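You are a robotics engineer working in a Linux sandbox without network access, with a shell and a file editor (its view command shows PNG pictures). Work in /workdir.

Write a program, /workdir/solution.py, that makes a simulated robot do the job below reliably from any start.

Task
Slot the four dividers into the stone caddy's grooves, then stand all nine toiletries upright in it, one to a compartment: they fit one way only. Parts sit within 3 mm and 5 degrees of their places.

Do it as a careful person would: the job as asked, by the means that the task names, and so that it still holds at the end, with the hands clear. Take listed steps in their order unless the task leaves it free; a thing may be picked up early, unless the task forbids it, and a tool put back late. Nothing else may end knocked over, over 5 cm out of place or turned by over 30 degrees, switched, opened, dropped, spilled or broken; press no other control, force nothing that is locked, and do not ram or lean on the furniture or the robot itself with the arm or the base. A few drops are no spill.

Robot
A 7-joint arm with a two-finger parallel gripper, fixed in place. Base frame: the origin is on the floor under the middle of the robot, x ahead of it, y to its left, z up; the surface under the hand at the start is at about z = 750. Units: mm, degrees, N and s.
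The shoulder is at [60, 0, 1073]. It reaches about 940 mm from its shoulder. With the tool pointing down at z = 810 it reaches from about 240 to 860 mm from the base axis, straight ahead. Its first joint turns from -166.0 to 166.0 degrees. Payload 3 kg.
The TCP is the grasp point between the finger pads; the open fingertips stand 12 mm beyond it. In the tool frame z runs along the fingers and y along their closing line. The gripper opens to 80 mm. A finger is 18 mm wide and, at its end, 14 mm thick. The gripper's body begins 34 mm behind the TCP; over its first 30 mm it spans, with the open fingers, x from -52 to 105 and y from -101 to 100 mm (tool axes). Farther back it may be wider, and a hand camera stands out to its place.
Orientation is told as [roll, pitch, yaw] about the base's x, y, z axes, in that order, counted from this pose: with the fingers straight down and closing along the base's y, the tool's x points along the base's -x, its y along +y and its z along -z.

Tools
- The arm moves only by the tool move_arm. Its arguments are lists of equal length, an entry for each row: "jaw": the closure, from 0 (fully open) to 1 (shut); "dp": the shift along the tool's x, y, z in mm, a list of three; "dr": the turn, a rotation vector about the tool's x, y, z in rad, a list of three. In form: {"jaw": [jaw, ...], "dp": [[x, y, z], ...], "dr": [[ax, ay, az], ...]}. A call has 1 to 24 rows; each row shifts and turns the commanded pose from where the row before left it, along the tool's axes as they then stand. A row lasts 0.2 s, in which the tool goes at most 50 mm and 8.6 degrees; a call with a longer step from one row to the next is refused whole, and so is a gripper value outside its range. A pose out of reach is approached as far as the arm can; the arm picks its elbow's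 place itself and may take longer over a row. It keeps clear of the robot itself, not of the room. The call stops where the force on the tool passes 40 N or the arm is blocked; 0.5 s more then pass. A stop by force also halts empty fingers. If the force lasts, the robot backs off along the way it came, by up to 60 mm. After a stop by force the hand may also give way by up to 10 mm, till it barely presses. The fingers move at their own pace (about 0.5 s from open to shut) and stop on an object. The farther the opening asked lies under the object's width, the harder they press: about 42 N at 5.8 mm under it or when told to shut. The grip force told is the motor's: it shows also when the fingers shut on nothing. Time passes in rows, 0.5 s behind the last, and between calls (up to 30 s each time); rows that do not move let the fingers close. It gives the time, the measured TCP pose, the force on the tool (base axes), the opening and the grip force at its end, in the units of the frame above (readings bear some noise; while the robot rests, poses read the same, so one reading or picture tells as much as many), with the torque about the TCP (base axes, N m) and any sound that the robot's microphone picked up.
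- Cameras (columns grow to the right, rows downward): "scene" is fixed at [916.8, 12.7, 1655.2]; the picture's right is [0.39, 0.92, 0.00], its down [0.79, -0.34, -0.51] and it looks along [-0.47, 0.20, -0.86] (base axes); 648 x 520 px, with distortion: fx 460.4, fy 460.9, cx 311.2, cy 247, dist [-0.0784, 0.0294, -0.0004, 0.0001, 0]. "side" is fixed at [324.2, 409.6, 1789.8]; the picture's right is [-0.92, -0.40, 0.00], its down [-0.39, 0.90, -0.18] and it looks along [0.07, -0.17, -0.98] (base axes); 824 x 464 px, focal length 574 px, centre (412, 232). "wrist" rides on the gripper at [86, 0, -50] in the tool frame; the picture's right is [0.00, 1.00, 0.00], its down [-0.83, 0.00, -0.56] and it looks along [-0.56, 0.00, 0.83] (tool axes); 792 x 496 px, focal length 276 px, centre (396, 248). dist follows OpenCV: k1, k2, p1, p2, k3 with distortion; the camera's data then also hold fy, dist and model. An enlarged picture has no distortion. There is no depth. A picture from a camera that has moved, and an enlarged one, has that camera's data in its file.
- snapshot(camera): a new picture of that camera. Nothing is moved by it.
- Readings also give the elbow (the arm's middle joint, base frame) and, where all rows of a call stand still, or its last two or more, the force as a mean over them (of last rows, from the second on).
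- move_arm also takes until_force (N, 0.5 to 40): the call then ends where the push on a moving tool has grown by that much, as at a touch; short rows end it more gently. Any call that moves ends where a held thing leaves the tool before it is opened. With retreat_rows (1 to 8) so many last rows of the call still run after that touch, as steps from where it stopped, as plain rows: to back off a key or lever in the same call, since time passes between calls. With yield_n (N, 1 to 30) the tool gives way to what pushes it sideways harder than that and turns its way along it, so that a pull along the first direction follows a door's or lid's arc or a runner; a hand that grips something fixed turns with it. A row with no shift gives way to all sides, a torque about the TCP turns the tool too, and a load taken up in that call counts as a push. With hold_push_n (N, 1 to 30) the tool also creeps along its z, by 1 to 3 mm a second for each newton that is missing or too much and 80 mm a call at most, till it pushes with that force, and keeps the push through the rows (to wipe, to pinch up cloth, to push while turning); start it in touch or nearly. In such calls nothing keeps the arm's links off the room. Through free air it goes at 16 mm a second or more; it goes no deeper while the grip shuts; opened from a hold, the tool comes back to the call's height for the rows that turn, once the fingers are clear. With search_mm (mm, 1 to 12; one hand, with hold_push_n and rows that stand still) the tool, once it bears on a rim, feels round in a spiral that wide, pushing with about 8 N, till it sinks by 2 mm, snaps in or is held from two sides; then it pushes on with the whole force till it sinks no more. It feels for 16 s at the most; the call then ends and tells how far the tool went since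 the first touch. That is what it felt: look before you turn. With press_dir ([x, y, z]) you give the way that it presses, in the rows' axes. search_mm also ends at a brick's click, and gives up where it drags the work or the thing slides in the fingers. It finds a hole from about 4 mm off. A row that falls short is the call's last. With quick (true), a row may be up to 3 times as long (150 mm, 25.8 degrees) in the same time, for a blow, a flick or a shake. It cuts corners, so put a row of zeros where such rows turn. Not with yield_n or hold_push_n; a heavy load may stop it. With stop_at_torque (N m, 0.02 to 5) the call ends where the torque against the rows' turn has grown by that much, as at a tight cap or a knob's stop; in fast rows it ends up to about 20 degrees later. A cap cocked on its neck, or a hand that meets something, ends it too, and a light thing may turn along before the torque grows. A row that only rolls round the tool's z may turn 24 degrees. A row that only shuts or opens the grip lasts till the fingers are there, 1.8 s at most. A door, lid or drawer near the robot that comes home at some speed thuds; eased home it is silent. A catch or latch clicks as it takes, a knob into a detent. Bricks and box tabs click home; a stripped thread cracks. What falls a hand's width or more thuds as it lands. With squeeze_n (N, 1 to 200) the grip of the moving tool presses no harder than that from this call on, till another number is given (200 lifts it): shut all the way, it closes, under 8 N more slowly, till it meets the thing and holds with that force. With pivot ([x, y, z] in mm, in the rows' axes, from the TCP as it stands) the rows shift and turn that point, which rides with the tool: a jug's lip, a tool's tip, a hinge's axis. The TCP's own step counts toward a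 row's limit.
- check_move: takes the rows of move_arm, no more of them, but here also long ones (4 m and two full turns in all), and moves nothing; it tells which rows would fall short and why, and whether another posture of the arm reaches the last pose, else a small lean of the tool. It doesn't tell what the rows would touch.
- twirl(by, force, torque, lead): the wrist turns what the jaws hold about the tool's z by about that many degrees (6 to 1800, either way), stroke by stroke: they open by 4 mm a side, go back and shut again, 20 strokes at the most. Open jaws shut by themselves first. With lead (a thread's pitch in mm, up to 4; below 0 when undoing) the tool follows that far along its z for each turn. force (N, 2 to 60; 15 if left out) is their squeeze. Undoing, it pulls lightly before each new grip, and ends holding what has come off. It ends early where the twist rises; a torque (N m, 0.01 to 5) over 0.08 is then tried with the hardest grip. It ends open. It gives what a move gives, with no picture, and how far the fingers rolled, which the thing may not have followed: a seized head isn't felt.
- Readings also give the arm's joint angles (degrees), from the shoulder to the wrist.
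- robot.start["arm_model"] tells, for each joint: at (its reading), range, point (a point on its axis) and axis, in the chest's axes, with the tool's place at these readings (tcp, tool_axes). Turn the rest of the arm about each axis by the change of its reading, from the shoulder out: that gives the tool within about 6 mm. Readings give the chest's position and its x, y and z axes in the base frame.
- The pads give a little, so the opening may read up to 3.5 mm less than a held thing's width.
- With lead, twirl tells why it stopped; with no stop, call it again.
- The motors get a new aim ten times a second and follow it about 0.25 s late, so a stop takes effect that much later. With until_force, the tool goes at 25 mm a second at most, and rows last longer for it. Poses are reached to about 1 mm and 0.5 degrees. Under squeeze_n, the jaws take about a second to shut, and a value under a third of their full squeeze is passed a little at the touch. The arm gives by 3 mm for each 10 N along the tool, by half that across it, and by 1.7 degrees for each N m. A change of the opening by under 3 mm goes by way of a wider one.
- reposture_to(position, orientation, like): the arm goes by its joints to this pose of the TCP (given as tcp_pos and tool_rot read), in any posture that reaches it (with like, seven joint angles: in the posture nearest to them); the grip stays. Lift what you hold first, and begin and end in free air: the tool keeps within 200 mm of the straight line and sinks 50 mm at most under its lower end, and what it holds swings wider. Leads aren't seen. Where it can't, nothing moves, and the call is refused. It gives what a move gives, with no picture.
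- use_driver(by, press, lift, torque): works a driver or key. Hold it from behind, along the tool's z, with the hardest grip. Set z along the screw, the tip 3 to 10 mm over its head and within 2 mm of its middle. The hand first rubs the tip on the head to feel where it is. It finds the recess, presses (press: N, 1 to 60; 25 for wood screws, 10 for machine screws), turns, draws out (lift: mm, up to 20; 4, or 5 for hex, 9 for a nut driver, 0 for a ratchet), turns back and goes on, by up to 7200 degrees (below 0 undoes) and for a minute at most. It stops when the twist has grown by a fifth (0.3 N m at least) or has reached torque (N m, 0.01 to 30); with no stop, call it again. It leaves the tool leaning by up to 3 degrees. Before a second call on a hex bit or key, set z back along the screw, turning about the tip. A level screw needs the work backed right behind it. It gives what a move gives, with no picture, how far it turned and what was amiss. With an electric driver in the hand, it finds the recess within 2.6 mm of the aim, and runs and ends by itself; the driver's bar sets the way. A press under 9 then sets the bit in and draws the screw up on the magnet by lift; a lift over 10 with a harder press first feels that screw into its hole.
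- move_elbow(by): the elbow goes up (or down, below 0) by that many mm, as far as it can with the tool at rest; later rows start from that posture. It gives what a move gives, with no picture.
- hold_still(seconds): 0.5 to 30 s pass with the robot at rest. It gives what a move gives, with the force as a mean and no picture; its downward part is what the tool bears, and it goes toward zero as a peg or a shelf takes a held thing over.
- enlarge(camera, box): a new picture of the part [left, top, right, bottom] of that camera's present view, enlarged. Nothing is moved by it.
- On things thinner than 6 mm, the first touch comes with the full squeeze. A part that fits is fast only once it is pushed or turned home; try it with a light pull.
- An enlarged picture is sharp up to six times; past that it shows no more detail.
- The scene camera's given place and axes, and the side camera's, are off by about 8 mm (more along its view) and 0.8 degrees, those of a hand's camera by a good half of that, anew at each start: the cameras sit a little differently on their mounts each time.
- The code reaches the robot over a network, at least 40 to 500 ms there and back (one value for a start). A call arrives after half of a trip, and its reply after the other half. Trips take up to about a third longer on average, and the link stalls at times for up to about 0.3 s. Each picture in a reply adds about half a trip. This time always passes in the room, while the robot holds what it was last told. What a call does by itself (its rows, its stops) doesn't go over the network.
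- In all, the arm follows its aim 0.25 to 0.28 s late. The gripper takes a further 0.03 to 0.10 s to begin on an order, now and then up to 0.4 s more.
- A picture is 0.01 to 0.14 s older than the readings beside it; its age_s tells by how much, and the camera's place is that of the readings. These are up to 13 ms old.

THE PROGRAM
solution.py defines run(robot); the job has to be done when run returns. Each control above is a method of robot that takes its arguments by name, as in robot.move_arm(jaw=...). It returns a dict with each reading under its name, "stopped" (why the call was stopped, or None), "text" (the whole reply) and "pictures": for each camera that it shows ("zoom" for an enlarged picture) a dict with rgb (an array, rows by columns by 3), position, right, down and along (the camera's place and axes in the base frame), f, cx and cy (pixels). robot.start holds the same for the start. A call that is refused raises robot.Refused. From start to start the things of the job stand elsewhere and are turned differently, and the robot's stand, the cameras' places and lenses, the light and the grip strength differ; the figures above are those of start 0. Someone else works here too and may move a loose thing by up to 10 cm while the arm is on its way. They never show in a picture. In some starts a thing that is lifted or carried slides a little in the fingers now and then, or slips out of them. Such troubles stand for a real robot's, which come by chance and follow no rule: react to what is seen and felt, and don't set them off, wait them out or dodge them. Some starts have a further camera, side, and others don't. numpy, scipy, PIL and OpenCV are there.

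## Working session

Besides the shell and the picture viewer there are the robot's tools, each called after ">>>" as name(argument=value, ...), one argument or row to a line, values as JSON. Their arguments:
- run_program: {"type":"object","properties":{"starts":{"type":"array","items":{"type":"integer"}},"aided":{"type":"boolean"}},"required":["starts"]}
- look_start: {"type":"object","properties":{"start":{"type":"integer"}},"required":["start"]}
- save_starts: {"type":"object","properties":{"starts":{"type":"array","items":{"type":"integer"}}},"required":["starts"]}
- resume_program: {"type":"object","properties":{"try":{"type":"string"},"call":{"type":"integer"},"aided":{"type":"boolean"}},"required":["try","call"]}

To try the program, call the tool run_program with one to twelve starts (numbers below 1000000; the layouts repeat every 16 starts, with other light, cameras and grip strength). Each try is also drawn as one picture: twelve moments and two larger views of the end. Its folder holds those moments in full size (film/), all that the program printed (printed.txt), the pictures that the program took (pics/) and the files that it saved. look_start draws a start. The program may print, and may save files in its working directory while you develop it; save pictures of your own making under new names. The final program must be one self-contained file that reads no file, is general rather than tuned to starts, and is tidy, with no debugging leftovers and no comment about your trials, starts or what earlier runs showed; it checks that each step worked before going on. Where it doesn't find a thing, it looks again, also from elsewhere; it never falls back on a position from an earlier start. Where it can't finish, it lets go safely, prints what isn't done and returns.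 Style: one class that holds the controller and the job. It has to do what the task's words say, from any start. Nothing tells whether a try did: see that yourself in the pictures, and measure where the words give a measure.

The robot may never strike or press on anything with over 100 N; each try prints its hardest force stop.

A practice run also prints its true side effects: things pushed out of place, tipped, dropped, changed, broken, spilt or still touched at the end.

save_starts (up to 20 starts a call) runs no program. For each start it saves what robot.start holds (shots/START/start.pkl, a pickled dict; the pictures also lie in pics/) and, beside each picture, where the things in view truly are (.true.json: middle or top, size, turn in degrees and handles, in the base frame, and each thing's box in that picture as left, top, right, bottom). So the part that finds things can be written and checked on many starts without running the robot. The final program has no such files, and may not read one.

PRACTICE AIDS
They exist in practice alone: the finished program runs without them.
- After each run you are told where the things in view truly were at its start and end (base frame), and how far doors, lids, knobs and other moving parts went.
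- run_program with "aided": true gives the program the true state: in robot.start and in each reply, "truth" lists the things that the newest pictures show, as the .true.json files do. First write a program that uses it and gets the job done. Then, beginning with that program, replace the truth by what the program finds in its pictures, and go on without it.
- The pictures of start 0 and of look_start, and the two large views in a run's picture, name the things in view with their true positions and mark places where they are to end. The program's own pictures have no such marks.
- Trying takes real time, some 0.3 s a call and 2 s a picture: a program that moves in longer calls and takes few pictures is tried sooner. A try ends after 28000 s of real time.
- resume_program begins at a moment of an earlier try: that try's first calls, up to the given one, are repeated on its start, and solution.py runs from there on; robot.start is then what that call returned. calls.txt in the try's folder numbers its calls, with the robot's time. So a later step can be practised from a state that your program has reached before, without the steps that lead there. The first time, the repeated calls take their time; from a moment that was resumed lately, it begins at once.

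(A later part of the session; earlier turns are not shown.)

```bash
cd /workdir; sed -n 331,560p src/c_see.py
```

```text
        _, thing, pose = readings[0]
        thing.pose, thing.way_known = pose, True
        return thing

    def swarm(self, thing, views, spots, scatter):
        """Distinct poses in any attitude near the spots that fit a thing's colours, best first."""
        chance, clues = np.random.default_rng(0), []
        for part in thing.parts:
            points = np.vstack([chance.permutation(part.core)[:12], chance.permutation(skin(part))])
            points = points[:48 if part is thing.parts[0] else 20]
            clues.append((part.colour, points - np.sign(points - part.mid) * 0.7 - thing.middle))
        maps = []
        for view in views:
            screens = self.screens(view, thing)
            layers = {}
            for colour, _ in clues:
                unexplained = uncovered(view, [one for one in screens if one[1].colour == colour])
                worth = body_likeness(view, colour) * unexplained + 1.5 * (likeness(view, colour) - 1)
                layers[colour] = cv2.GaussianBlur(worth.astype(np.float32), (0, 0), 1.5)
            maps.append((view, depth_map(view, screens), layers))

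        def score(turns, places):
            total = np.zeros(len(places))
            for colour, points in clues:
                points = points @ turns.transpose(0, 2, 1) + places[:, None]
                ever = np.zeros(points.shape[:2], bool)
                for view, depths, layers in maps:
                    pixels = project(view, points)
                    ahead = (points - view.camera[:3, 3]) @ view.camera[:3, 2]
                    seen = in_frame(view, pixels) & (ahead < sample(depths, pixels) + 2)
                    total += (seen * sample(layers[colour], pixels)).sum(1) / len(views)
                    ever |= seen
                sunk = ramp(self.ground(points) - points[..., 2], 1, 6)
                total -= (0.3 * ~ever + 2 * sunk).sum(1)
            return total

        distinct = []
        for pose in breed(score, spots, scatter):
            pose = pose @ shift(-thing.middle)
            shape = KDTree(apply(pose, thing.skin))
            if all(shape.query(apply(other, thing.skin[::3]))[0].max() > 7 for other in distinct):
                distinct.append(pose)
        return distinct

    def seek(self, thing, views):
        """Search for a thing that may lie anyhow: in the views, and then from close by."""
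        maps = [self.colour_map(thing, views, height, 5.0) for height in (4, 25, 55)]
        cells = np.vstack([cells for cells, _ in maps])
        blobs = np.hstack([(blob - cv2.blur(blob, (25, 25))).ravel() for _, blob in maps])
        blobs[gaps(KEEP_OUT, apply(inv(self.caddy), cells)) < 0] = 0
        guesses = self.swarm(thing, views, cells[np.argsort(-blobs)[:250]], 8)[:12]
        fits = [self.fit_thing(thing, pose, views, (5, 5, 5, 8, 8, 8), (5, 3, 2)) for pose in guesses]
        if not thing.notches:
            fits.append(self.find_toiletry(thing, views))
        visited = []
        for merit, guess in sorted(fits, key=by_merit, reverse=True):
            if merit < 0.08 or len(visited) == 3:
                break
            middle = apply(guess, thing.middle)
            if all(norm(middle - spot) > 40 for spot in visited):
                visited.append(middle)
                if self.study_closely(thing, guess):
                    return

    def study_closely(self, thing, guess):
        """Find a thing's pose near a rough guess, from pictures all round it."""
        middle = apply(guess, thing.middle)
        margin = lattice((-18, 18), (-18, 18), (-10, 10))
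        views = self.look_round(middle, np.vstack(apply(guess, thing.skin) + margin[:, None]))
        guesses = [guess] + self.swarm(thing, views, middle[None], 12)[:10]
        merit, pose = max((self.fit_thing(thing, pose, views, (5, 5, 5, 8, 8, 8), (5, 4, 3, 2, 1))
                           for pose in guesses), key=by_merit)
        if merit < 0.25:
            return False
        pose = self.fit_resting(thing, pose, views)[1]
        if thing.notches:
            if self.read_notches([(thing, pose)], views) is None:
                thing.pose, thing.way_known = pose, False
        else:
            self.adopt(thing, pose)
        return True

    def adopt(self, thing, pose):
        """Take a toiletry's pose.  One without a cap is taken to stand on its foot only if it
        can't have turned over."""
        if len(thing.parts) == 1 and pose[2, 2] < 0:
            pose = flipped(thing, pose, "x")
        tumbled = thing.lost_at is not None and (
            thing.lost_at[2, 2] < 0.9 or norm((pose - thing.lost_at)[:2, 3]) > 40)
        thing.pose = pose
        thing.way_known = len(thing.parts) > 1 or (pose[2, 2] > 0.8 and not tumbled)

    def study_label(self, thing):
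        """Tell the top of a carton or jar from its foot: their print is off the middle."""
        middle = apply(thing.pose, thing.parts[0].mid)
        facing = bearing(middle - self.shoulder)
        area, height = 0, 0
        for heading, side in ((0, 1), (0, -1), (-80, 1), (-80, -1), (80, 1), (80, -1)):
            eye = middle + apply(turn("z", facing + heading), (side * 140, 0, 200))
            view = self.look_from(eye, middle, heading, apply(thing.pose, thing.skin))
            area, height = max((area, height), print_on(view, thing, self.screens(view, thing)))
            if area > 250:
                break
        if area > 50:
            if (height > thing.height / 2) == thing.round:
                thing.pose = flipped(thing, thing.pose, "x")
            thing.way_known = True

    def levelled(self, thing, pose):
        """The pose made to rest flat on the ground, or None if it isn't near to that."""
        up = pose[2, :3]
        if thing.round and abs(up[2]) < 0.7:
            face = unit(up * (1, 1, 0))
        else:
            face = np.sign(up) * (np.abs(up) == np.abs(up).max())
        middle, lean = apply(pose, thing.parts[0].mid), angle_between(face, up)
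        level = spin(unit(np.cross(pose[:3, :3] @ face, UP)) * lean) @ pose
        level = placed(level, thing.parts[0].mid, middle)
        gap = apply(level, thing.skin)[:, 2].min() - self.ground(middle)
        return raised(level, -gap) if lean < 3.5 and abs(gap) < 4 else None

    def fit_resting(self, thing, pose, views):
        """Refine the pose of a thing at rest, flat on the ground if it is so: (merit, pose)."""
        level = self.levelled(thing, pose)
        if level is None:
            return self.fit_thing(thing, pose, views, (1.5, 1.5, 1, 1, 1, 1.5), (3, 2, 1))
        return self.fit_thing(thing, level, views, (2.5, 2.5, 0.1, 0.05, 0.05, 3), (3, 2, 1))

    def refit(self, thing, views, radius):
        """Seek a thing at its pose, or else within `radius` of it: (merit, pose)."""
        near = self.fit_resting(thing, thing.pose, views)
        merit, pose = self.best_fit(thing, [thing.pose], views, square(radius), (4, 4, 2, 2, 2, 5))
        return self.fit_resting(thing, pose, views) if merit > near[0] + 0.15 else near

    def in_sight(self, thing, views):
        """The share of a thing's outline that the best of the views shows."""
        whole = 4 * np.sort(thing.parts[0].half)[1:].sum()
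        return max(self.agreement(thing, [thing.pose], [view])[1].item() for view in views) / whole

    def missing(self):
        return [thing for thing in self.things if thing.pose is None]

    def survey(self):
        """Look over the table: confirm the loose things that are known, and seek the others."""
        views = []
        for forward, height in ((-160, 400), (20, 380), (-90, 270)):
            views += self.overview(forward, height)
            for thing in self.things:
                if (thing.pose is not None and not self.seated(thing)
                        and self.in_sight(thing, views) > 0.3):
                    merit, pose = self.refit(thing, views, 6)
                    thing.pose = pose if merit > 0.2 else None
            for thing in reversed(self.missing()):
                if thing.lost_at is None and not thing.notches:
                    merit, pose = self.find_toiletry(thing, views)
                    if merit > 0.33:
                        self.adopt(thing, pose)
            if self.missing_dividers():
                self.find_dividers(views)
            for thing in self.missing():
                if thing.lost_at is not None or len(views) > 3:
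                    self.seek(thing, views)
            if not self.missing():
                return

    def review(self, thing):
        """Look again at a thing from above it.  Tells if it and its neighbours are as thought."""
        views, was = [self.picture()], apply(thing.pose, thing.middle)
        if self.in_sight(thing, views) > 0.15:
            merit, pose = self.refit(thing, views, 12)
            thing.pose = pose if merit > 0.22 else None
        for other in self.toiletries:
            if (other is not thing and other.pose is not None and not other.doubted
                    and norm(other.pose[:3, 3] - was) < 280 and not self.seated(other)
                    and self.in_sight(other, views) > 0.5 and self.refit(other, views, 3)[0] < 0.2):
                other.pose, other.doubted = None, True
                return False
        return thing.pose is not None and norm(apply(thing.pose, thing.middle) - was) < 4

    def note_hold(self, planned, resting):
        """Measure how a thing sits in the fingers that have just closed on it.

        The pads square it up across them; the rest follows from where it rests.
        """
        thing, hold = self.held, planned
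        view = self.picture(apply(self.tool @ hold, thing.skin))
        if resting:
            error = inv(self.tool) @ thing.pose @ inv(planned)
            hold = shift(error[:3, 3] * (1, 0, 1)) @ turn("y", turn_of(error)[1]) @ planned
            level = shift(self.tool[:3, 3]) @ pointing_down(self.tool[:3, 1])
            merit, pose = self.fit_thing(thing, self.tool @ hold, [view],
                                         (1.5, 0.1, 0.1, 0.05, 0.05, 0.05), (3, 2, 1, 0.6), level)
            if merit > 0.2:
                hold = inv(self.tool) @ pose
        merit, pose = self.fit_thing(thing, self.tool @ hold, [view], IN_HAND, (3, 2, 1, 0.6),
                                     self.tool)
        self.gripped = Record(view=view, tool=self.tool, hold=hold, merit=merit,
                              seen=inv(self.tool) @ pose)
        self.hold, thing.pose = hold, self.tool @ hold

    def check_hold(self):
        """See whether the held thing has slid or swung since it was taken, and allow for it."""
        thing, then = self.held, self.gripped
        views = [self.picture(apply(self.tool @ self.hold, thing.skin))]
        merit, pose = self.fit_thing(thing, self.tool @ then.hold, views, IN_HAND, (3, 2, 1, 0.6),
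                                     self.tool)
        hold = inv(self.tool) @ pose @ inv(then.seen) @ then.hold
        if norm(apply(hold, thing.skin) - apply(then.hold, thing.skin), axis=1).max() < 1.3:
            hold = then.hold
        if merit < max(0.75 * then.merit, 0.2):
            swung = [self.tool @ turn("y", pitch) @ then.hold for pitch in range(-39, 40, 3)]
            slides = square(20, 2)[:, [0, 2, 1]] @ self.tool[:3, :3].T
            better, pose = self.best_fit(thing, swung, views, slides, (3, 0.3, 3, 0.2, 3, 0.2),
                                         self.tool)
            now, before = (self.agreement(thing, [tool @ inv(self.tool) @ pose], [view])[0].item()
                           for tool, view in ((self.tool, views[0]), (then.tool, then.view)))
            if better > max(merit + 0.12, 0.6 * then.merit) and now > before + 0.12:
                hold = inv(self.tool) @ pose
        self.hold, thing.pose = hold, self.tool @ hold
```

```bash
cd /workdir; cat src/d_plan.py
```

```text
    # ------------------------------------------------------------ moving

    def take_reply(self, reply):
        self.reply, self.width = reply, reply["width"]
        self.wrench = np.r_[reply.get("mean force", reply["force"]), reply["ft_torque"]]
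        pose = shift(reply["tcp_pos"])
        pose[:3, :3] = Rotation.from_euler("xyz", reply["tool_rot"], degrees=True).as_matrix()
        self.tool = pose @ DOWN

    def set_opening(self, opening):
        jaw = float(np.clip(1 - opening / FULL_OPENING, 0, 1))
        if jaw == self.jaw:
            return
        self.jaw, still = jaw, [[0, 0, 0]] * 2
        for _ in range(3):
            self.take_reply(self.robot.move_arm(jaw=[jaw] * 2, dp=still, dr=still))
            if not self.reply["stopped"]:
                return
            self.aim = self.tool

    def follow(self, poses, step=40.0, **guard):
        """Move the tool through the poses.  Returns False if a guarded move met something."""
        path = [self.aim]
        for pose in poses:
            start = path[-1]
            stride, swing = pose[:3, 3] - start[:3, 3], turn_of(inv(start) @ pose)
            count = int(np.ceil(max(norm(stride) / step, norm(swing) / 8.3) - 1e-3))
            path += [shift(stride * k / count) @ start @ spin(swing * k / count)
                     for k in range(1, count + 1)]
        if len(path) > 1 and not guard:
            path += path[-1:] * 3       # rows that stand still, in which the arm catches up
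        for first in range(0, len(path) - 1, 24):
            stretch = path[first:first + 25]
            rows = [inv(a) @ b for a, b in zip(stretch, stretch[1:])]
            self.take_reply(self.robot.move_arm(
                jaw=[self.jaw] * len(rows), dp=[row[:3, 3].tolist() for row in rows],
                dr=[np.radians(turn_of(row)).tolist() for row in rows], **guard))
            error, stopped = inv(stretch[-1]) @ self.tool, self.reply["stopped"]
            astray = norm(error[:3, 3]) > 12 or norm(turn_of(error)) > 5
            self.aim = self.tool if stopped or astray else stretch[-1]
            self.check_grip()
            if stopped and guard:
                way = unit((stretch[-1] - stretch[0])[:3, 3])
                self.aim = shift(way * (way @ (self.tool - stretch[0])[:3, 3])) @ stretch[0]
                return False
            if stopped or astray:
                raise RuntimeError(f"the arm didn't get there ({stopped})")
        return True

    def creep(self, tool):
        """A short step to a pose, in which the arm's steady error is learnt and allowed for."""
        self.follow([shift(self.trim) @ tool], 5)
        self.trim += 0.35 * (tool - self.tool)[:3, 3]

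    def check_grip(self):
        thing = self.held
        if thing is not None:
            thing.pose = self.tool @ self.hold
            if self.width < DIVIDER_THICKNESS / 2:
                self.held, thing.pose, thing.lost_at = None, None, thing.pose
                raise RuntimeError(f"the {thing.name} slipped out of the fingers")

    def posture(self, tools):
        """With the elbow up: the wrist's distance from the shoulder, the last joint's angle, and
        whether the joints keep within their ranges."""
        along, across = tools[..., :3, 2], tools[..., :3, 1]
        hub = tools[..., :3, 3] - TOOL_LENGTH * along - self.shoulder
        hinge = unit(np.cross(UP, hub))
        for _ in range(5):
            wrist = hub - WRIST_OFFSET * unit(np.cross(along, hinge))
            span, ahead = norm(wrist, axis=-1), unit(wrist * (1, 1, 0))
            reach = np.clip(span, 100, FULL_SPAN)
            upper, lower = (np.degrees(np.arccos((reach ** 2 + near ** 2 - far ** 2) / (2 * reach * near)))
                            for near, far in ((UPPER_ARM, FOREARM), (FOREARM, UPPER_ARM)))
            slope = 90 - angle_between(unit(wrist), UP)
            pitch = np.radians(slope - lower - FOREARM_BEND)[..., None]
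            forearm, side = ahead * np.cos(pitch) + UP * np.sin(pitch), np.cross(UP, ahead)
            hinge = unit(np.cross(forearm, along))
            sense = np.sign(np.sum(hinge * side, -1) + 0.3)
            hinge = hinge * sense[..., None]
        roll = wrapped(45 + np.degrees(np.arctan2(np.sum(np.cross(hinge, across) * along, -1),
                                                  np.sum(hinge * across, -1)))) - 45
        bend, swivel = sense * angle_between(forearm, along), angle_between(hinge, side)
        able = ((span < FULL_SPAN) & (roll > ROLL_RANGE[0]) & (roll < ROLL_RANGE[1])
                & (90 - slope - upper - UPPER_ARM_BEND < 96)
                & (upper + lower + UPPER_ARM_BEND + FOREARM_BEND < 168)
                & (bend > -22) & (swivel < 50 + 50 * ramp(bend, 10, 35)))
        return span, roll, able

    def within_reach(self, tool, span):
        """The pose drawn toward the robot till it is within reach and in the hand's area."""
        for _ in range(3):
            excess = max(self.posture(tool)[0] - span, 0)
            tool = shift(1.1 * excess * unit((self.shoulder - tool[:3, 3]) * (1, 1, 0))) @ tool
        corners = apply(inv(self.caddy) @ tool, PALM_SKIN)[:, :2]
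        inward = (np.maximum(HAND_AREA[0] - corners.min(0), 0)
                  + np.minimum(HAND_AREA[1] - corners.max(0), 0))
        return shift(self.caddy[:3, :2] @ inward) @ tool

    def way_across(self, goal):
        """Poses from the tool's to the goal, turning the way round that the last joint allows."""
        ends = self.aim, goal
        twists = [twist_of(end) for end in ends]
        swings = [turn_of(turn("z", -twist) @ end @ DOWN) for twist, end in zip(twists, ends)]
        azimuths = [bearing(end[:3, 3] - self.shoulder) for end in ends]
        allowed = azimuths[1] - azimuths[0] - self.posture(goal)[1] + self.reply["joint angles"][6]
        sweep = allowed + wrapped(twists[1] - twists[0] - allowed)
        stride, swing = goal[:3, 3] - self.aim[:3, 3], swings[1] - swings[0]
        count = int(max(norm(stride) / 36, np.hypot(sweep, norm(swing)) / 7.5)) + 1
        between = []
        for part in np.arange(1, count) / count:
            lean = 1 - ramp(abs(sweep), 15, 60) * ramp(abs(part - 0.5), 0.5, 0.25)
            between.append(shift(self.aim[:3, 3] + part * stride)
                           @ turn("z", twists[0] + part * sweep)
                           @ spin(lean * (swings[0] + part * swing)) @ DOWN)
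        span = max(EASY_SPAN, *self.posture(np.array(ends))[0])
        return [self.aim] + [self.within_reach(pose, span) for pose in between] + [goal]

    def safe_levels(self, path):
        """The heights for the TCP along a path.  The empty hand keeps above all that may stand in
        its way; a load is carried low, and rises only for the things that it passes."""
        points = hand_skin(self.width)
        if self.held is None:
            tops = [apply(thing.pose, thing.skin)[:, 2].max() + 14
                    for thing in self.things if thing.pose is not None]
            top = max([self.caddy[2, 3] + SAFE_HEIGHT] + tops)
            return np.full(len(path), top - min((points @ pose[2, :3]).min() for pose in path))
        points, step = np.vstack([points, apply(self.hold, self.held.skin)]), 5.0

        def cells(spots):
            local = apply(inv(self.caddy), spots)[:, :2]
            return tuple(np.clip(local / step + 150, 0, 299).astype(int).T)

        tops = np.vstack([self.obstacles(self.held).points]
                         + [apply(self.caddy, skin(part)) for part in KEEP_OUT])
        heights = np.full((300, 300), self.caddy[2, 3] + 6, np.float32)
        np.maximum.at(heights, cells(tops), tops[:, 2])
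        heights = cv2.dilate(heights, cv2.getStructuringElement(cv2.MORPH_ELLIPSE, (9, 9)))
        levels = [(heights[cells(apply(pose, points))] - points @ pose[2, :3]).max() + 14
                  for pose in path]
        return np.maximum.accumulate(levels + levels[-1:])[1:]

    def rise(self, level=None):
        """Go straight up, slowly at first, to a level or else to the lowest safe one."""
        rise = (level or self.safe_levels([self.aim])[0]) - self.aim[2, 3]
        if rise > 2:
            self.follow([raised(self.aim, height) for height in (3, 8, 15, 23, 32, 45, 65)
                         if height < rise] + [raised(self.aim, rise)], 25)

    def travel(self, goal):
        """Rise, and go across to the goal or to the lowest safe pose above it."""
        path = self.way_across(goal)
        levels = self.safe_levels(path)
        self.rise(levels[0])
        self.follow([raised(pose, max(level - pose[2, 3], 0))
                     for pose, level in zip(path[1:], levels[1:])], 25 if self.held else 40)

    # ------------------------------------------------------------ planning

    def seated(self, thing):
        """Whether a thing is known to be in its place in the caddy."""
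        if thing.pose is None or thing is self.held or not thing.way_known:
            return False
        errors = inv(self.caddy @ thing.seats) @ thing.pose
        if thing.round:
            askew = angle_between(errors[:, :3, 2], UP)
        else:
            askew = Rotation.from_matrix(errors[:, :3, :3]).magnitude() * 180 / np.pi
        return bool(((norm(errors[:, :3, 3], axis=1) < 3.2) & (askew < 4.5)).any())

    def free_seats(self, thing):
        seats = self.caddy @ thing.seats
        for other in self.dividers:
            if other is not thing and other.name == thing.name and self.seated(other):
                seats = seats[norm(seats[:, :3, 3] - other.pose[:3, 3], axis=1) > 10]
        return seats

    def obstacles(self, thing):
        """Points on everything but the thing; `owners` index `loose` for what may be moved."""
        others = [other for other in self.things if other is not thing and other.pose is not None]
        loose = [other for other in others if not self.seated(other)]
        clouds = [np.vstack([apply(self.caddy, CADDY_SKIN), *self.racks]
                            + [apply(other.pose, other.skin) for other in others
                               if self.seated(other)])]
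        clouds += [apply(other.pose, other.skin) for other in loose]
        owners = np.repeat(np.arange(-1, len(loose)), [len(cloud) for cloud in clouds])
        return Record(points=np.vstack(clouds), owners=owners, loose=loose)

    def effort(self, tools, steepest):
        """What tool poses cost the arm; infinite where it can't take them."""
        span, _, able = self.posture(tools)
        tilt = angle_between(tools[..., :3, 2], -UP)
        cost = (tilt / 16) ** 2 + 12 * ramp(span, EASY_SPAN - 15, FULL_SPAN) ** 2
        return np.where(able & (tilt < steepest), cost, np.inf)

    def crowding(self, tool, opening, obstacles, grazing=False):
        """What it costs to lower the hand to a pose, and the loose things that are in its way.

        If `grazing`, the fingertips may touch the ground.
        """
        points = apply(tool, hand_skin(opening))
        local, heights = apply(inv(self.caddy), points), points[:, 2] - self.ground(points)
        heights[:len(FINGER_SKIN)] += 5 * grazing
        if (heights.min() < 2.5 or gaps(KEEP_OUT, local).min() < 5
                or (local[:, :2] < HAND_AREA[0]).any() or (local[:, :2] > HAND_AREA[1]).any()):
            return np.inf, []
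        near = apply(inv(tool), obstacles.points)
        close = (np.abs(near - (30, 0, -120)) < (100, 118, 146)).all(1)
        room, owners = gaps(fingers(opening) + PALM, near[close]), obstacles.owners[close]
        fixed, loose = (room[which].min(initial=99) for which in (owners < 0, owners >= 0))
        if fixed < 1.5:
            return np.inf, []
        blockers = [obstacles.loose[k] for k in np.unique(owners[(room < 5) & (owners >= 0)])]
        return 6 * ramp(fixed, 6, 1.5) + 6 * ramp(loose, 16, 5) + 100 * len(blockers), blockers

    def divider_pinches(self, thing):
        """Where to pinch a divider: (point, closing line, width, cost, whether fit for a seat)."""
        _, across, upward = thing.pose[:3, :3].T
        for along in (0, -7, 7, -14, 14, -35, 35, -56, 56):
            central = abs(along) + thing.parts[0].half[0] < 85
            for depth in (4, 0):
                for level in (DIVIDER_HEIGHT - depth, depth):
                    yield (apply(thing.pose, (along, 0, level)), across, DIVIDER_THICKNESS,
                           abs(along) / 14 + 4 - depth, central)
            if abs(along) not in (7, 14):
                yield (apply(thing.pose, (along, 0, DIVIDER_HEIGHT / 2)), upward, DIVIDER_HEIGHT,
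                       abs(along) / 28, True)

    def toiletry_pinches(self, thing):
        """Where to pinch a toiletry, in the same form: just under its uppermost faces."""
        axes = thing.pose[:3, :3].T
        vertical = np.abs(axes[:, 2]).argmax()
        top = axes[vertical] * np.sign(axes[vertical, 2])
        if thing.round and vertical != 2:
            for rise in (0, thing.parts[0].half[0] - 9):
                yield apply(thing.pose, thing.middle) + rise * UP, axes[2], thing.height, 5, False
        for part in thing.parts:
            rises = [(part.half[vertical] - depth, 0.015 * (12 - depth) ** 2)
                     for depth in (2, 7, 12)]
            if part.round and vertical == 2:
                lines = [(thing.pose[:3, :3] @ turn("z", yaw)[:3, 0], 2 * part.half[0], 0)
                         for yaw in range(0, 180, 15)]
            elif part.round:
                top, rises = UP, [(0, 0.0), (4, 0.3), (8, 1.0)]
                lines = [(unit(np.cross(axes[2], UP)), 2 * part.half[0], part.half[2])]
            else:
                lines = [(axes[axis], 2 * part.half[axis], part.half[3 - axis - vertical])
                         for axis in range(3) if axis != vertical]
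            for line, width, half_length in lines:
                extent = max(half_length - 14, 0) // 7
                for aside in 7 * np.arange(-extent, extent + 1):
                    point = apply(thing.pose, part.mid) + aside * unit(np.cross(line, top))
                    for rise, cost in rises:
                        yield point + rise * top, line, width, cost + (aside / 25) ** 2, True

    def grips(self, thing):
        """The ways to take hold of a thing where it is.

        A thing that lies askew may also be pinched with a level hand, which then squares it up.
        A grip is `exact` if it is known well enough to put the thing in a tight place.
        """
        pitches = np.array([turn("y", pitch) @ shift(0, 0, -short) for pitch, short in PITCHES])
        shorts = np.array(PITCHES)[:, 1]
        level, rows = self.levelled(thing, thing.pose) is not None, []
        pinches = self.divider_pinches(thing) if thing.notches else self.toiletry_pinches(thing)
        for point, line, width, cost, exact in pinches:
            if width + PICK_SLACK > FULL_OPENING or abs(line[2]) > 0.82:
                continue
            for closing in (line, -line):
                square_on = shift(point) @ pointing_down(closing) @ pitches
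                ways = [(square_on, 0)]
                if abs(closing[2]) > 0.1:
                    ways.append((shift(point) @ pointing_down(unit(closing * (1, 1, 0))) @ pitches,
                                 4 + 12 * abs(closing[2])))
                for tools, extra in ways:
                    for tool, square_tool, short in zip(tools, square_on, shorts):
                        lift = 0
                        if thing.notches and width == DIVIDER_HEIGHT:
                            tips = apply(tool, FINGERTIPS)[:, 2].min()
                            lift = max(self.ground(point) - 0.5 - tips, 0)
                        rows.append((raised(tool, lift), inv(raised(square_tool, lift)) @ thing.pose,
                                     width, cost + extra + short / 2, exact and level))
        tools, holds, widths, costs, exact = map(np.array, zip(*rows))
        costs = costs + self.effort(tools, 58)
        return Record(tools=tools, holds=holds, widths=widths, costs=costs, exact=exact)

    def present_grip(self, exact):
        return Record(tools=self.tool[None], holds=self.hold[None], widths=np.array([self.width]),
                      costs=np.zeros(1), exact=np.array([exact]))

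    def pick_opening(self, thing, tool, width):
        """The opening with which the hand fits round a thing, or None."""
        points = apply(inv(tool) @ thing.pose, thing.skin)
        askew = np.abs(tool[:3, 1] @ thing.pose[:3, :3]).max() < 0.999 and abs(tool[2, 1]) < 0.01
        for extra in (0, 8, 16, 24, 32) if askew else (0,):
            if (width + extra + PICK_SLACK <= FULL_OPENING
                    and gaps(fingers(width + extra + RELEASE_SLACK) + PALM, points).min() > 1.9):
                return width + extra + PICK_SLACK
        return None

    def best_move(self, thing, grips, targets, prices, exact=False, steepest=58):
        """The cheapest grip and target, with the things in the way; None if there is none."""
        rows = np.flatnonzero(np.isfinite(grips.costs) & (grips.exact | (not exact)))
        if not len(rows) or not len(targets):
            return None
        tools, holds, widths = grips.tools[rows], grips.holds[rows], grips.widths[rows]
        places = targets @ inv(holds)[:, None]
        totals = grips.costs[rows, None] + prices + self.effort(places, steepest)
        totals += np.abs(self.posture(places)[1] - self.posture(tools)[1][:, None]) / 300
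        obstacles, known, best, least = self.obstacles(thing), {}, None, np.inf
        for row in np.argsort(totals.min(1)):
            if totals[row].min() >= least:
                break
            width, opening, picking = widths[row], None, (0, [])
            grazing = bool(thing.notches) and width > DIVIDER_HEIGHT / 2
            if thing is not self.held:
                opening = self.pick_opening(thing, tools[row], width)
                if opening is None:
                    continue
                picking = self.crowding(tools[row], opening, obstacles, grazing)
            for column in np.argsort(totals[row]):
                cost, place = totals[row, column] + picking[0], places[row, column]
                if cost >= least:
                    break
                key = (width, *np.round(place[:3] * (30, 30, 30, 1)).ravel())
                if key not in known:
                    known[key] = self.crowding(place, width + RELEASE_SLACK, obstacles, grazing)
                if cost + known[key][0] < least:
                    least = cost + known[key][0]
                    best = Record(thing=thing, approach=inv(thing.pose) @ tools[row],
                                  hold=holds[row], width=width, opening=opening, cost=least,
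                                  exact=exact, target=targets[column],
                                  blockers=picking[1] + known[key][1])
        return best

    def spare_poses(self, thing, rest, shunned):
        """Poses for a thing, turned from `rest` about the vertical, at the best free spots, and
        their prices.  A thing that is in the way has to go well clear of the `shunned` points."""
        shape = apply(rest, thing.skin) - apply(rest, thing.middle)
        radius = norm(shape[:, :2], axis=1).max()
        local = lattice(*[np.arange(low + radius, high - radius, 8) for low, high in SPARE_AREA.T], [0])
        off_edge = np.abs((np.abs(local[:, :2] - BOARD_MIDDLE) - BOARD_HALF).max(1))
        off_caddy = (np.abs(local[:, :2]) - OUTER_HALF).max(1)
        spots = apply(self.caddy, local)
        spots[:, 2] = self.ground(spots) - shape[:, 2].min()
        room = KDTree(self.obstacles(thing).points[:, :2]).query(spots[:, :2])[0] - radius
        prices = (8 * ramp(room, 110, 15) ** 2 + norm(spots - thing.pose[:3, 3], axis=1) / 200
                  + 8 * ramp(norm((spots - self.shoulder)[:, :2], axis=1), 620, 800)
                  + 4 * ramp(local[:, 1] - radius, -140, -190))
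        prices[(room < 15) | (off_edge < radius + 4) | (gaps(KEEP_OUT, local) < radius + 20)
               | (off_caddy < radius + (110 if len(shunned) else 15))] = np.inf
        for point in shunned:
            prices[norm((spots - point)[:, :2], axis=1) < 125 + radius] = np.inf
        poses, chosen = [], []
        while len(poses) < 180 and np.isfinite(prices.min()):
            spot = spots[prices.argmin()]
            poses += [placed(turn("z", yaw) @ rest, thing.middle, spot)
                      for yaw in range(0, 360, 30)]
            chosen += [prices.min()] * 12
            prices[norm(spots - spot, axis=1) < 50] = np.inf
        return np.array(poses), np.array(chosen)

    def leaning_poses(self, thing):
        """Poses, and their prices, of a divider that stands on an end and leans on the caddy.

        From there, unlike from lying flat, it can be gripped by its faces.
        """
        obstacles, poses, prices = self.obstacles(thing), [], []
        others = KDTree(obstacles.points[len(CADDY_SKIN):, :2])
        regrips = [shift(along, 0, DIVIDER_HEIGHT) @ turn("z", yaw) @ DOWN @ turn("y", pitch)
                   for along in (-56, 56) for yaw in (0, 180) for pitch in (-45, 45)]
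        for side, along in lattice(range(4), (-50, 0, 50)):
            foot = (self.caddy @ turn("z", 90 * side)
                    @ shift(OUTER_HALF[int(side) % 2] + 6.5, along, 0) @ turn("y", -4))
            if others.query(foot[:2, 3])[0] < 16:
                continue
            on_end = (foot @ shift(0, 0, thing.parts[0].half[0]) @ turn("z", 90) @ turn("y", 90)
                      @ shift(-thing.middle))
            for pose in [on_end] + [flipped(thing, on_end, axis) for axis in "xyz"]:
                tools = pose @ regrips
                efforts = self.effort(tools, 58)
                poses.append(pose)
                prices.append(min([efforts[k] + self.crowding(tools[k], 16, obstacles)[0]
                                   for k in np.flatnonzero(np.isfinite(efforts))], default=np.inf))
        return np.array(poses), np.array(prices)

    def relayings(self, thing, grips, shunned):
        """Moves that lay a thing down where the hand has room to stand it up."""
        step = 15 if thing.round else 180 if thing.notches else 90
        rests = [turn("x", 90) @ turn("z", roll) for roll in range(0, 360, step)]
        rests += [turn("x", 180)] * bool(thing.notches)
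        rests.sort(key=lambda rest: -rest[2, :3] @ thing.pose[2, :3])
        obstacles = self.obstacles(thing)
        for rest in rests[:1 if abs(thing.pose[2, 2]) < 0.5 else 3]:
            poses, prices = self.spare_poses(thing, rest, shunned)
            for index, pose in enumerate(poses):
                if norm(pose[:3] - thing.pose[:3]) < 20:
                    prices[index] = np.inf
                elif not len(shunned) and not thing.notches:
                    tool = (shift(apply(pose, (0, 0, thing.height - 12)) + 8 * UP)
                            @ turn("z", bearing(pose[:3, 2])) @ turn("y", 45) @ DOWN)
                    prices[index] += self.effort(tool, 58) + self.crowding(tool, 60, obstacles)[0]
            yield self.best_move(thing, grips, poses, prices + 60)

    def plan(self, thing, grips, shunned=()):
        """A move into the caddy.  Failing that, or if there are points to shun, one that stands
        the thing at a spare spot, or else one that makes it easier to stand it up."""
        if thing.way_known and not len(shunned):
            move = self.best_move(thing, grips, self.free_seats(thing), 0, True, 32)
            if move is not None:
                return move
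        moves = [self.best_move(thing, grips, *self.spare_poses(thing, np.eye(4), shunned))]
        if thing.pose[2, 2] < 0.95 and (moves[0] is None or moves[0].cost > 60):
            if thing.notches and not len(shunned):
                moves.append(self.best_move(thing, grips, *self.leaning_poses(thing), True))
            moves += self.relayings(thing, grips, shunned)
        return min(filter(None, moves), key=lambda move: move.cost, default=None)

    def next_move(self, thing, shunned=(), depth=3):
        """The move that brings a thing on, or first one that clears the way for it."""
        move = self.plan(thing, self.grips(thing), shunned)
        if move is None or not move.blockers:
            return move
        shunned = [*shunned, thing.pose[:3, 3], move.target[:3, 3]]
        for blocker in move.blockers if depth else ():
            clearing = self.next_move(blocker, shunned, depth - 1)
            if clearing is not None:
                return clearing
        return None
```

```bash
cd /workdir; cat src/e_job.py dev_tail.py rec.py show.py mont.py
```

```text
    # ------------------------------------------------------------ handling

    def pick_up(self, move):
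        """Take hold of a thing.  Returns False if a last look shows that something has changed."""
        thing = move.thing
        self.set_opening(FULL_OPENING)
        self.travel(thing.pose @ move.approach)
        if not self.review(thing):
            return False
        tool = thing.pose @ move.approach
        way_out = -pointing_down(tool[:3, 1])[:3, 2]
        clear = shift(way_out * (((apply(thing.pose, thing.skin) - tool[:3, 3]) @ way_out).max() + 20))
        self.set_opening(move.opening)
        self.follow([raised(clear @ tool, max(self.aim[2, 3] - (clear @ tool)[2, 3], 0))])
        for goal in (clear @ tool, shift(6 * way_out) @ tool):
            if not self.follow([goal], 15, until_force=6):
                raise RuntimeError(f"the hand met something on its way down to the {thing.name}")
        self.trim, idle = np.zeros(3), None
        for distance in (4.2, 2.8, 1.4, 0):
            self.creep(shift(distance * way_out) @ tool)
            idle = self.wrench if idle is None else idle
            if (self.wrench - idle)[2] > 2:
                break
        self.set_opening(0)
        square_on = np.allclose(move.approach @ move.hold, np.eye(4), atol=0.01)
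        if self.width < DIVIDER_THICKNESS / 2 or square_on and abs(self.width - move.width + 1) > 3:
            raise RuntimeError(f"the fingers didn't close on the {thing.name}")
        self.held = thing
        self.note_hold(move.hold, square_on)
        return True

    def lower(self, target):
        """Lower the held thing in short steps, giving way where it rubs, and stepping aside where
        it catches.  Tells if it has come to stand."""
        thing, aside = self.held, np.zeros(3)
        entry = RIM - FLOOR if self.ground(apply(target, thing.middle)) > self.caddy[2, 3] else 0

        def tool_at(height):
            return shift(aside + height * UP) @ target @ inv(self.hold)

        self.follow([tool_at(max(self.aim[2, 3] - tool_at(0)[2, 3], entry + 13))])
        if not self.follow([tool_at(entry + 12)], 10, until_force=6):
            return False
        self.trim, idle, hops = np.zeros(3), [], 0
        for height in (entry + 9.5, entry + 7, entry + 4.5):
            self.creep(tool_at(height))
            idle.append(self.wrench)
        while hops < 9:
            height -= 3 if 4.5 < height < entry - 5 else 1.4
            self.creep(tool_at(height))
            force, torque = np.split(self.wrench - np.median(idle, 0), 2)
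            sideways, points = force * (1, 1, 0), apply(thing.pose, thing.skin)
            foot = np.r_[points[:, :2].mean(0), points[:, 2].min()]
            tipping = np.cross(UP, torque - np.cross(foot - self.tool[:3, 3], force) / 1000)
            self.trim += 0.15 * sideways
            aside += 0.08 * sideways * (norm(sideways) > 0.8)
            left = thing.pose[2, 3] - target[2, 3]
            if force[2] < 2.2 + 0.3 * hops + 0.8 * norm(sideways) and norm(tipping) < 0.15:
                if height < -9:
                    return True
                continue
            centred = not thing.round or norm((thing.pose - target)[:2, 3]) < 1.6
            if not entry or (left < 2.5 and centred) or (left < 9 and hops > 3):
                return True
            hops += 1
            if left > 2.5:
                aside -= 0.7 * unit(tipping) * ramp(norm(tipping), 0.02, 0.07)
            if left > entry - 4 and hops > 2:
                aside += apply(turn("z", 137 * hops), (0.35 * hops, 0, 0))
            height = left + 2.5
            self.creep(tool_at(height))
        return False

    def set_down(self, move):
        """Carry the held thing to its target and let go of it there."""
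        thing, failures = self.held, 0
        for _ in range(6):
            self.travel(move.target @ inv(self.hold))
            self.check_hold()
            slide = self.hold @ inv(move.hold)
            if norm(slide[:3, 3]) > 4 or norm(turn_of(slide)) > 4:
                move = self.plan(thing, self.present_grip(move.exact))
                if move is None or move.blockers:
                    raise RuntimeError(f"the {thing.name} has shifted too far in the fingers")
            elif self.lower(move.target):
                self.let_go(move.target)
                return
            elif (failures := failures + 1) == 2:
                break
        raise RuntimeError(f"the {thing.name} doesn't go into its place")

    def let_go(self, target):
        """Open the fingers a little, rise, and see where the thing has come to rest."""
        thing, self.held = self.held, None
        thing.pose = target
        cost = self.crowding(self.tool, self.width + 2 * RELEASE_SLACK, self.obstacles(thing))[0]
        self.set_opening(self.width + 0.7 + RELEASE_SLACK * (2 if cost < 4 else 1))
        self.rise()
        self.set_opening(FULL_OPENING)
        merit, thing.pose = self.refit(thing, [self.picture(apply(target, thing.skin))], 3)
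        if merit < 0.25 or any(self.levelled(thing, pose) is None for pose in (target, thing.pose)):
            thing.pose, thing.lost_at = None, target
            self.study_closely(thing, target)
        for other in self.things:
            other.doubted = False

    def put_aside(self):
        """Put what is held down at a spare spot."""
        self.rise()
        self.check_hold()
        move = self.plan(self.held, self.present_grip(False))
        if move is not None and not move.blockers:
            self.set_down(move)

    def put_down_here(self):
        lowest = apply(self.held.pose, self.held.skin)[:, 2].min()
        self.follow([raised(self.aim, TABLE_Z - lowest - 5)], 5, until_force=4)
        self.let_go(self.held.pose)

    def withdraw(self):
        self.set_opening(max(self.width + RELEASE_SLACK, FULL_OPENING * (1 - self.jaw)))
        self.rise()

    def recover(self):
        """After a setback: put down what is held, and get the hand clear."""
        for remedy in (self.put_aside, self.put_down_here, self.withdraw, self.withdraw):
            try:
                if (self.held is None) == (remedy == self.withdraw):
                    remedy()
            except (RuntimeError, self.robot.Refused) as setback:
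                print(f"Setback: {setback}.")

    # ------------------------------------------------------------ the job

    def advance(self, thing):
        """Make one move toward putting a thing in its place.  Tells if there was one to make."""
        if not thing.way_known and thing.notches:
            self.study_closely(thing, thing.pose)
        elif not thing.way_known and self.levelled(thing, thing.pose) is not None:
            self.study_label(thing)
        move = self.next_move(thing)
        if move is None:
            print(f"There is no way to move the {thing.name}.")
        elif self.pick_up(move):
            self.set_down(move)
        return move is not None

    def put_away(self, thing):
        """Work on a thing till it is seen in its place.  Tells if it got there."""
        unsure, lost = False, 0
        for _ in range(18):
            try:
                if unsure or len(self.missing()) > lost:
                    self.survey()
                    unsure, lost = False, len(self.missing())
                if thing.pose is None or self.seated(thing) or not self.advance(thing):
                    break
            except (RuntimeError, self.robot.Refused) as setback:
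                print(f"Setback: {setback}.")
                self.recover()
                unsure = True
        return self.seated(thing)

    def run(self):
        if not self.find_caddy():
            print("Not done: the caddy wasn't found.")
            return
        for _ in range(3):
            if all(self.put_away(thing) for thing in self.dividers):
                for thing in self.toiletries:
                    self.put_away(thing)
            if all(self.seated(thing) for thing in self.things):
                print("Done: four dividers and nine toiletries are in the caddy.")
                return
        print("Not in the caddy:", ", ".join(t.name for t in self.things if not self.seated(t)))


def run(robot):
    CaddyJob(robot).run()


# ================= development only =================
import sys, pickle, time, os, traceback
np.set_printoptions(precision=1, suppress=True, linewidth=200)
def pack(o):
    o = dict(o)
    if 'pictures' in o:
        o['pictures'] = {k: dict(p, rgb=cv2.imencode('.png', np.asarray(p['rgb']))[1]) for k, p in o['pictures'].items()}
    return o
def unpack(o):
    o = dict(o)
    if 'pictures' in o:
        o['pictures'] = {k: dict(p, rgb=cv2.imdecode(p['rgb'], 1)) for k, p in o['pictures'].items()}
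    return o
class Proxy:
    def __init__(s, robot, replay=None, upto=0):
        s.robot = robot; s.n = 0; s.pics = 0; s.truth = None; s.old = []; s.t = 0; s.upto = upto
        if replay:
            with open(replay, 'rb') as f:
                while True:
                    try: s.old.append(pickle.load(f))
                    except Exception: break
        s.start = unpack(s.old[0][2]) if replay else robot.start
        s.Refused = robot.Refused if robot else ValueError
        s.f = open('rec.pkl', 'wb') if robot else None
        s.save('start', {}, s.start)
    def save(s, name, k, o):
        if s.f: pickle.dump((name, k, pack(o)), s.f); s.f.flush()
    def __getattr__(s, name):
        def call(**k):
            s.n += 1
            if s.n <= s.upto:
                if s.n >= len(s.old) or s.old[s.n][0] != name: raise SystemExit('replay diverged at %d %s' % (s.n, name))
                o = unpack(s.old[s.n][2])
            else: o = getattr(s.robot, name)(**k)
            s.save(name, k, o); s.t = o.get('time', s.t)
            if o.get('pictures'): s.pics += 1; s.truth = o.get('truth', s.truth)
            if o.get('stopped'): print('   #%d STOP' % s.n, str(o['stopped']).replace('the force on the tool changed by as much as was asked','touch').split('; the comm')[0][:150], 'F', o.get('force'), 'w', o.get('width'))
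            if 'sound' in o and o['sound']: print('   #%d SOUND' % s.n, o['sound'])
            return o
        return call
class Slipper:
    """development: lets the held thing go in the middle of a carrying move"""
    def __init__(s, p): s.p = p; s.at = None
    def __getattr__(s, name): return getattr(s.p, name)
    def move_arm(s, **k):
        n = len(k['jaw'])
        if s.at is None or len(k) > 3 or k['jaw'][0] < 1: return s.p.move_arm(**k)
        if s.at >= n: s.at -= n; return s.p.move_arm(**k)
        i, s.at = s.at, None; z = [[0, 0, 0]]; j = max(0, 1 - (s.job.width + 8) / 80); m = min(i + 2, 24)
        s.p.move_arm(jaw=([1.0] * i + [j] * 2)[:m], dp=(k['dp'] + z)[:m], dr=(k['dr'] + z)[:m])
        o = dict(s.p.move_arm(jaw=[1.0] * 2, dp=z * 2, dr=z * 2)); print('   INJECTED SLIP at row', i, 'w', o['width'])
        o['stopped'] = 'injected'; return o
class Dev(CaddyJob):
    cfg = {}
    def loc(s, th, pose=None):
        pose = th.pose if pose is None else pose
        if pose is None: return 'None'
        m = apply(pose, th.middle); l = inv(s.caddy) @ pose
        txt = '%s tilt %.1f yaw %.1f' % (apply(l, th.middle * (abs(l[2, 2] - 1) > .01)), angle_between(pose[:3, 2], UP), bearing(l[:3, 0]))
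        T = s.robot.truth; T = T['things'] if isinstance(T, dict) else T
        c = [t for t in T or [] if t['name'] == th.name]
        if c:
            t = min(c, key=lambda t: norm(m - t['centre'])); txt += ' ERR %s ttilt %s' % (m - t['centre'], t['tilt'])
        return txt
    def say(s, *a): print('#%d p%d t%.0f' % (s.robot.n, s.robot.pics, s.robot.t), *a, flush=True)
    def calibrate(s, S):
        r = super().calibrate(S); s.say('calib', len(S), '%.2f' % r, s.mount[:3, 3], s.caddy[:3, 3], '%.2f' % bearing(s.caddy[:3, 0])); return r
    def fit_caddy(s, *a):
        r = super().fit_caddy(*a); print('     caddy support %.2f' % r[1]); return r
    def survey(s):
        was = s.missing(); s.quiet = []; super().survey(); s.say('survey', ' '.join(s.quiet)); s.quiet = None
        for th in s.things:
            if th.pose is None or any(th is w for w in was): print('     ', th.name, s.loc(th), th.way_known)
    quiet = None
    def dump(s, kind, th, *a):
        if s.robot.f:
            V = lambda v: Record(**dict(vars(v), maps={}, rgb=cv2.imencode('.png', np.round(v.rgb * 64).astype(np.uint16))[1]))
            a = [[V(v) for v in x] if isinstance(x, list) else x for x in a]
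            pickle.dump(({k: v for k, v in vars(s).items() if k not in ('robot', 'reply', 'gripped', 'rng')}, th, a, s.robot.truth), open('%s_%d.pkl' % (kind, s.robot.n), 'wb'))
    def find_toiletry(s, th, views, *a):
        m = super().find_toiletry(th, views, *a)
        if s.quiet is not None: s.quiet.append('F:%s=%.2f' % (th.name[:4], m[0]))
        return m
    def seek(s, th, views):
        s.dump('seek', th, views); t = time.process_time(); super().seek(th, views); s.say('  seek', th.name, s.loc(th), 'cpu %.0f' % (time.process_time() - t))
    def look_round(s, *a):
        v = super().look_round(*a); s.dump('close', s.studied[0], v, s.studied[1]); return v
    def study_closely(s, th, guess):
        s.studied = th, guess; r = super().study_closely(th, guess); s.say('  closely', th.name, r, 'guess', s.loc(th, guess), '->', s.loc(th), th.way_known); return r
    def refit(s, th, views, radius):
        m, p = super().refit(th, views, radius)
        if s.quiet is not None: s.quiet.append('%s=%.2f' % (th.name[:4], m))
        elif radius > 3 or m < 0.4 or s.seated(th): s.say('  refit', th.name, '%.2f' % m, s.loc(th, p))
        return m, p
    def next_move(s, th, *a):
        if not a: s.dump('plan', th) if th.pose[2, 2] < .95 else None
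        t = time.process_time(); m = super().next_move(th, *a); s.cpu = time.process_time() - t; return m
    def pick_up(s, m):
        a, b = m.thing.pose @ m.approach, m.target @ inv(m.hold)
        s.say('MOVE', m.thing.name, 'to', apply(inv(s.caddy), m.target[:3, 3]), 'up %.1f cost %.1f tilt %.0f/%.0f w %.0f/%.0f' % (m.target[2, 2], m.cost, angle_between(a[:3, 2], -UP), angle_between(b[:3, 2], -UP), m.width, m.opening), 'tcp', inv(m.hold)[:3, 3], 'cpu %.0f' % s.cpu)
        return super().pick_up(m)
    def note_hold(s, planned, resting):
        super().note_hold(planned, resting); d = s.hold @ inv(planned); e = s.gripped.seen @ inv(s.hold)
        s.say('  grip %.2f' % s.gripped.merit, 'd', d[:3, 3], turn_of(d), 'seen', e[:3, 3], turn_of(e), 'w', s.width, 'F', s.wrench[:3], s.loc(s.held).split('yaw')[-1])
    def fit_thing(s, *a, **k):
        r = super().fit_thing(*a, **k); s.fits.append(r); return r
    fits = []
    def check_hold(s):
        s.fits = []; super().check_hold(); d = s.hold @ inv(s.gripped.hold); e = inv(s.tool) @ s.fits[0][1] @ inv(s.gripped.seen)
        s.say('  hold', ' '.join('%.2f' % f[0] for f in s.fits), 'local', e[:3, 3], turn_of(e), *(() if np.allclose(d, np.eye(4)) else ('SLID', d[:3, 3], turn_of(d))), s.loc(s.held).split('yaw')[-1])
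    def creep(s, tool):
        super().creep(tool); s.steps.append((s.wrench, (tool - s.tool)[:3, 3], s.tool[2, 3]))
    steps = []
    def lower(s, t):
        s.steps = []; r = super().lower(t)
        if len(s.steps) > 3:
            W = np.array([x[0] for x in s.steps]); W -= np.median(W[:3], 0); z = np.array([x[2] for x in s.steps]); z = z - (t @ inv(s.hold))[2, 3]
            hops = [(round(z[i], 1), W[i, :3].round(1).tolist(), W[i, 3:].round(2).tolist()) for i in range(len(z) - 1) if z[i + 1] > z[i] + 0.6]
            s.say('  lower', r, 'steps', len(z), 'off', (inv(t) @ s.held.pose)[:3, 3], 'F', W[-1, :3], 'maxlat %.1f maxT %.2f' % (norm(W[:, :2], axis=1).max(), norm(W[:, 3:5], axis=1).max()), 'HOPS' if hops else '', str(hops).replace('np.float64', '') if hops else '')
        else: s.say('  lower', r)
        return r
    def set_down(s, move):
        th = s.held; key = 'divider' if th.notches else 'toiletry'
        if s.cfg.get(key) and move.exact and move.target[2, 2] > .9 and s.injected.get(id(th), 0) < 1 and s.rng.random() < s.cfg[key]:
            s.injected[id(th)] = 1; s.inject = True
        super().set_down(move)
    inject = False; injected = {}
    def follow(s, poses, step=40.0, **g):
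        if s.inject and s.held is not None and len(poses) and norm((poses[-1] - s.aim)[:2, 3]) > 20:
            s.inject = False; P = [s.aim] + list(poses)
            n = sum(int(np.ceil(max(norm((b - a)[:3, 3]) / step, norm(turn_of(inv(a) @ b)) / 8.3) - 1e-3)) for a, b in zip(P, P[1:]))
            s.robot.at = int(n * s.rng.random() ** s.cfg.get('late', 1))
        return super().follow(poses, step, **g)
    def study_label(s, th):
        super().study_label(th); s.say('label', th.name, th.way_known, s.loc(th))
def dev_job(p, cfg):
    r = Slipper(p); j = Dev(r); r.job = j; j.cfg = cfg; j.rng = np.random.default_rng([int(abs(sum(p.start['tcp_pos'])) * 10), cfg.get('seed', 0)]); print('cfg', cfg); return j
def run(robot):
    out = sys.stdout; sys.stdout = open('out.txt', 'w', buffering=1); t0 = time.time()
    resume = open('/workdir/resume.txt').read().split() if os.path.exists('/workdir/resume.txt') else None
    p = Proxy(robot, *((resume[0], int(resume[1])) if resume else ()))
    try: dev_job(p, CFG).run()
    except BaseException: traceback.print_exc(file=sys.stdout)
    print('calls', p.n, 'pics', p.pics, 'sim', p.t, 'real %.0f cpu %.0f' % (time.time() - t0, time.process_time()))
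    sys.stdout.close(); sys.stdout = out
    L = open('out.txt').read().splitlines()
    print('\n'.join(l[:110] for l in L if l.startswith(('Setback', 'Done', 'Not ', 'There', 'calls', 'Trace')))[-500:])
import pickle,numpy as np,cv2,mont,sys
from solution import *
def load(run):
    L=[]
    with open(f'/workdir/runs/{run}/rec.pkl','rb') as f:
        while True:
            try: L.append(pickle.load(f))
            except Exception: return L
def read(o):
    p=shift(o['tcp_pos']); p[:3,:3]=Rotation.from_euler('xyz',o['tool_rot'],degrees=True).as_matrix(); return p@DOWN
def pic(L,n): return list(unpack(L[n][2])['pictures'].values())[0]
def draw(j,view,th,pose,col=(0,255,0),im=None):
    im=view.rgb.astype(np.uint8).copy() if im is None else im
    if im.mean()<70: im[:]=(255*(im/255.)**0.7).astype(np.uint8)
    for part,pts,nr in visible_outlines(view,th,pose,1.5,j.screens(view,th)):
        for p in project(view,pts): cv2.circle(im,(int(p[0]*8),int(p[1]*8)),6,col,-1,cv2.LINE_AA,3)
    return im
from rec import *
def show(run,a,b):
    L=load(run)
    for n in range(a,b):
        name,k,o=L[n]
        if 'tcp_pos' not in o:
            print(n,name,[ (t['name'],t['centre'],t.get('tilt')) for t in o.get('truth',[]) if len(sys.argv)>4 and sys.argv[4] in t['name']]); continue
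        print(n,name[:4],'dp',np.round(np.sum(k.get('dp',[[0]*3]),0),1),len(k.get('dp',[])),k.get('until_force',''),o['tcp_pos'],o['tool_rot'],'F',o['force'],'T',o['ft_torque'],o['width'],o['grip_force'], str(o['stopped'])[:18])
if __name__=='__main__': show(sys.argv[1],int(sys.argv[2]),int(sys.argv[3]))
import cv2,numpy as np
def mont(ims,cols,name,scale=1.0,rgb=True):
    ims=[cv2.resize(np.ascontiguousarray(i),None,fx=scale,fy=scale,interpolation=cv2.INTER_AREA) if scale!=1 else i for i in ims]
    h=max(i.shape[0] for i in ims); w=max(i.shape[1] for i in ims)
    rows=(len(ims)+cols-1)//cols
    M=np.zeros((rows*h,cols*w,3),np.uint8)
    for k,i in enumerate(ims): M[k//cols*h:k//cols*h+i.shape[0],k%cols*w:k%cols*w+i.shape[1]]=i
    cv2.imwrite('/workdir/v/'+name+'.png',M[:,:,::-1] if rgb else M)
```

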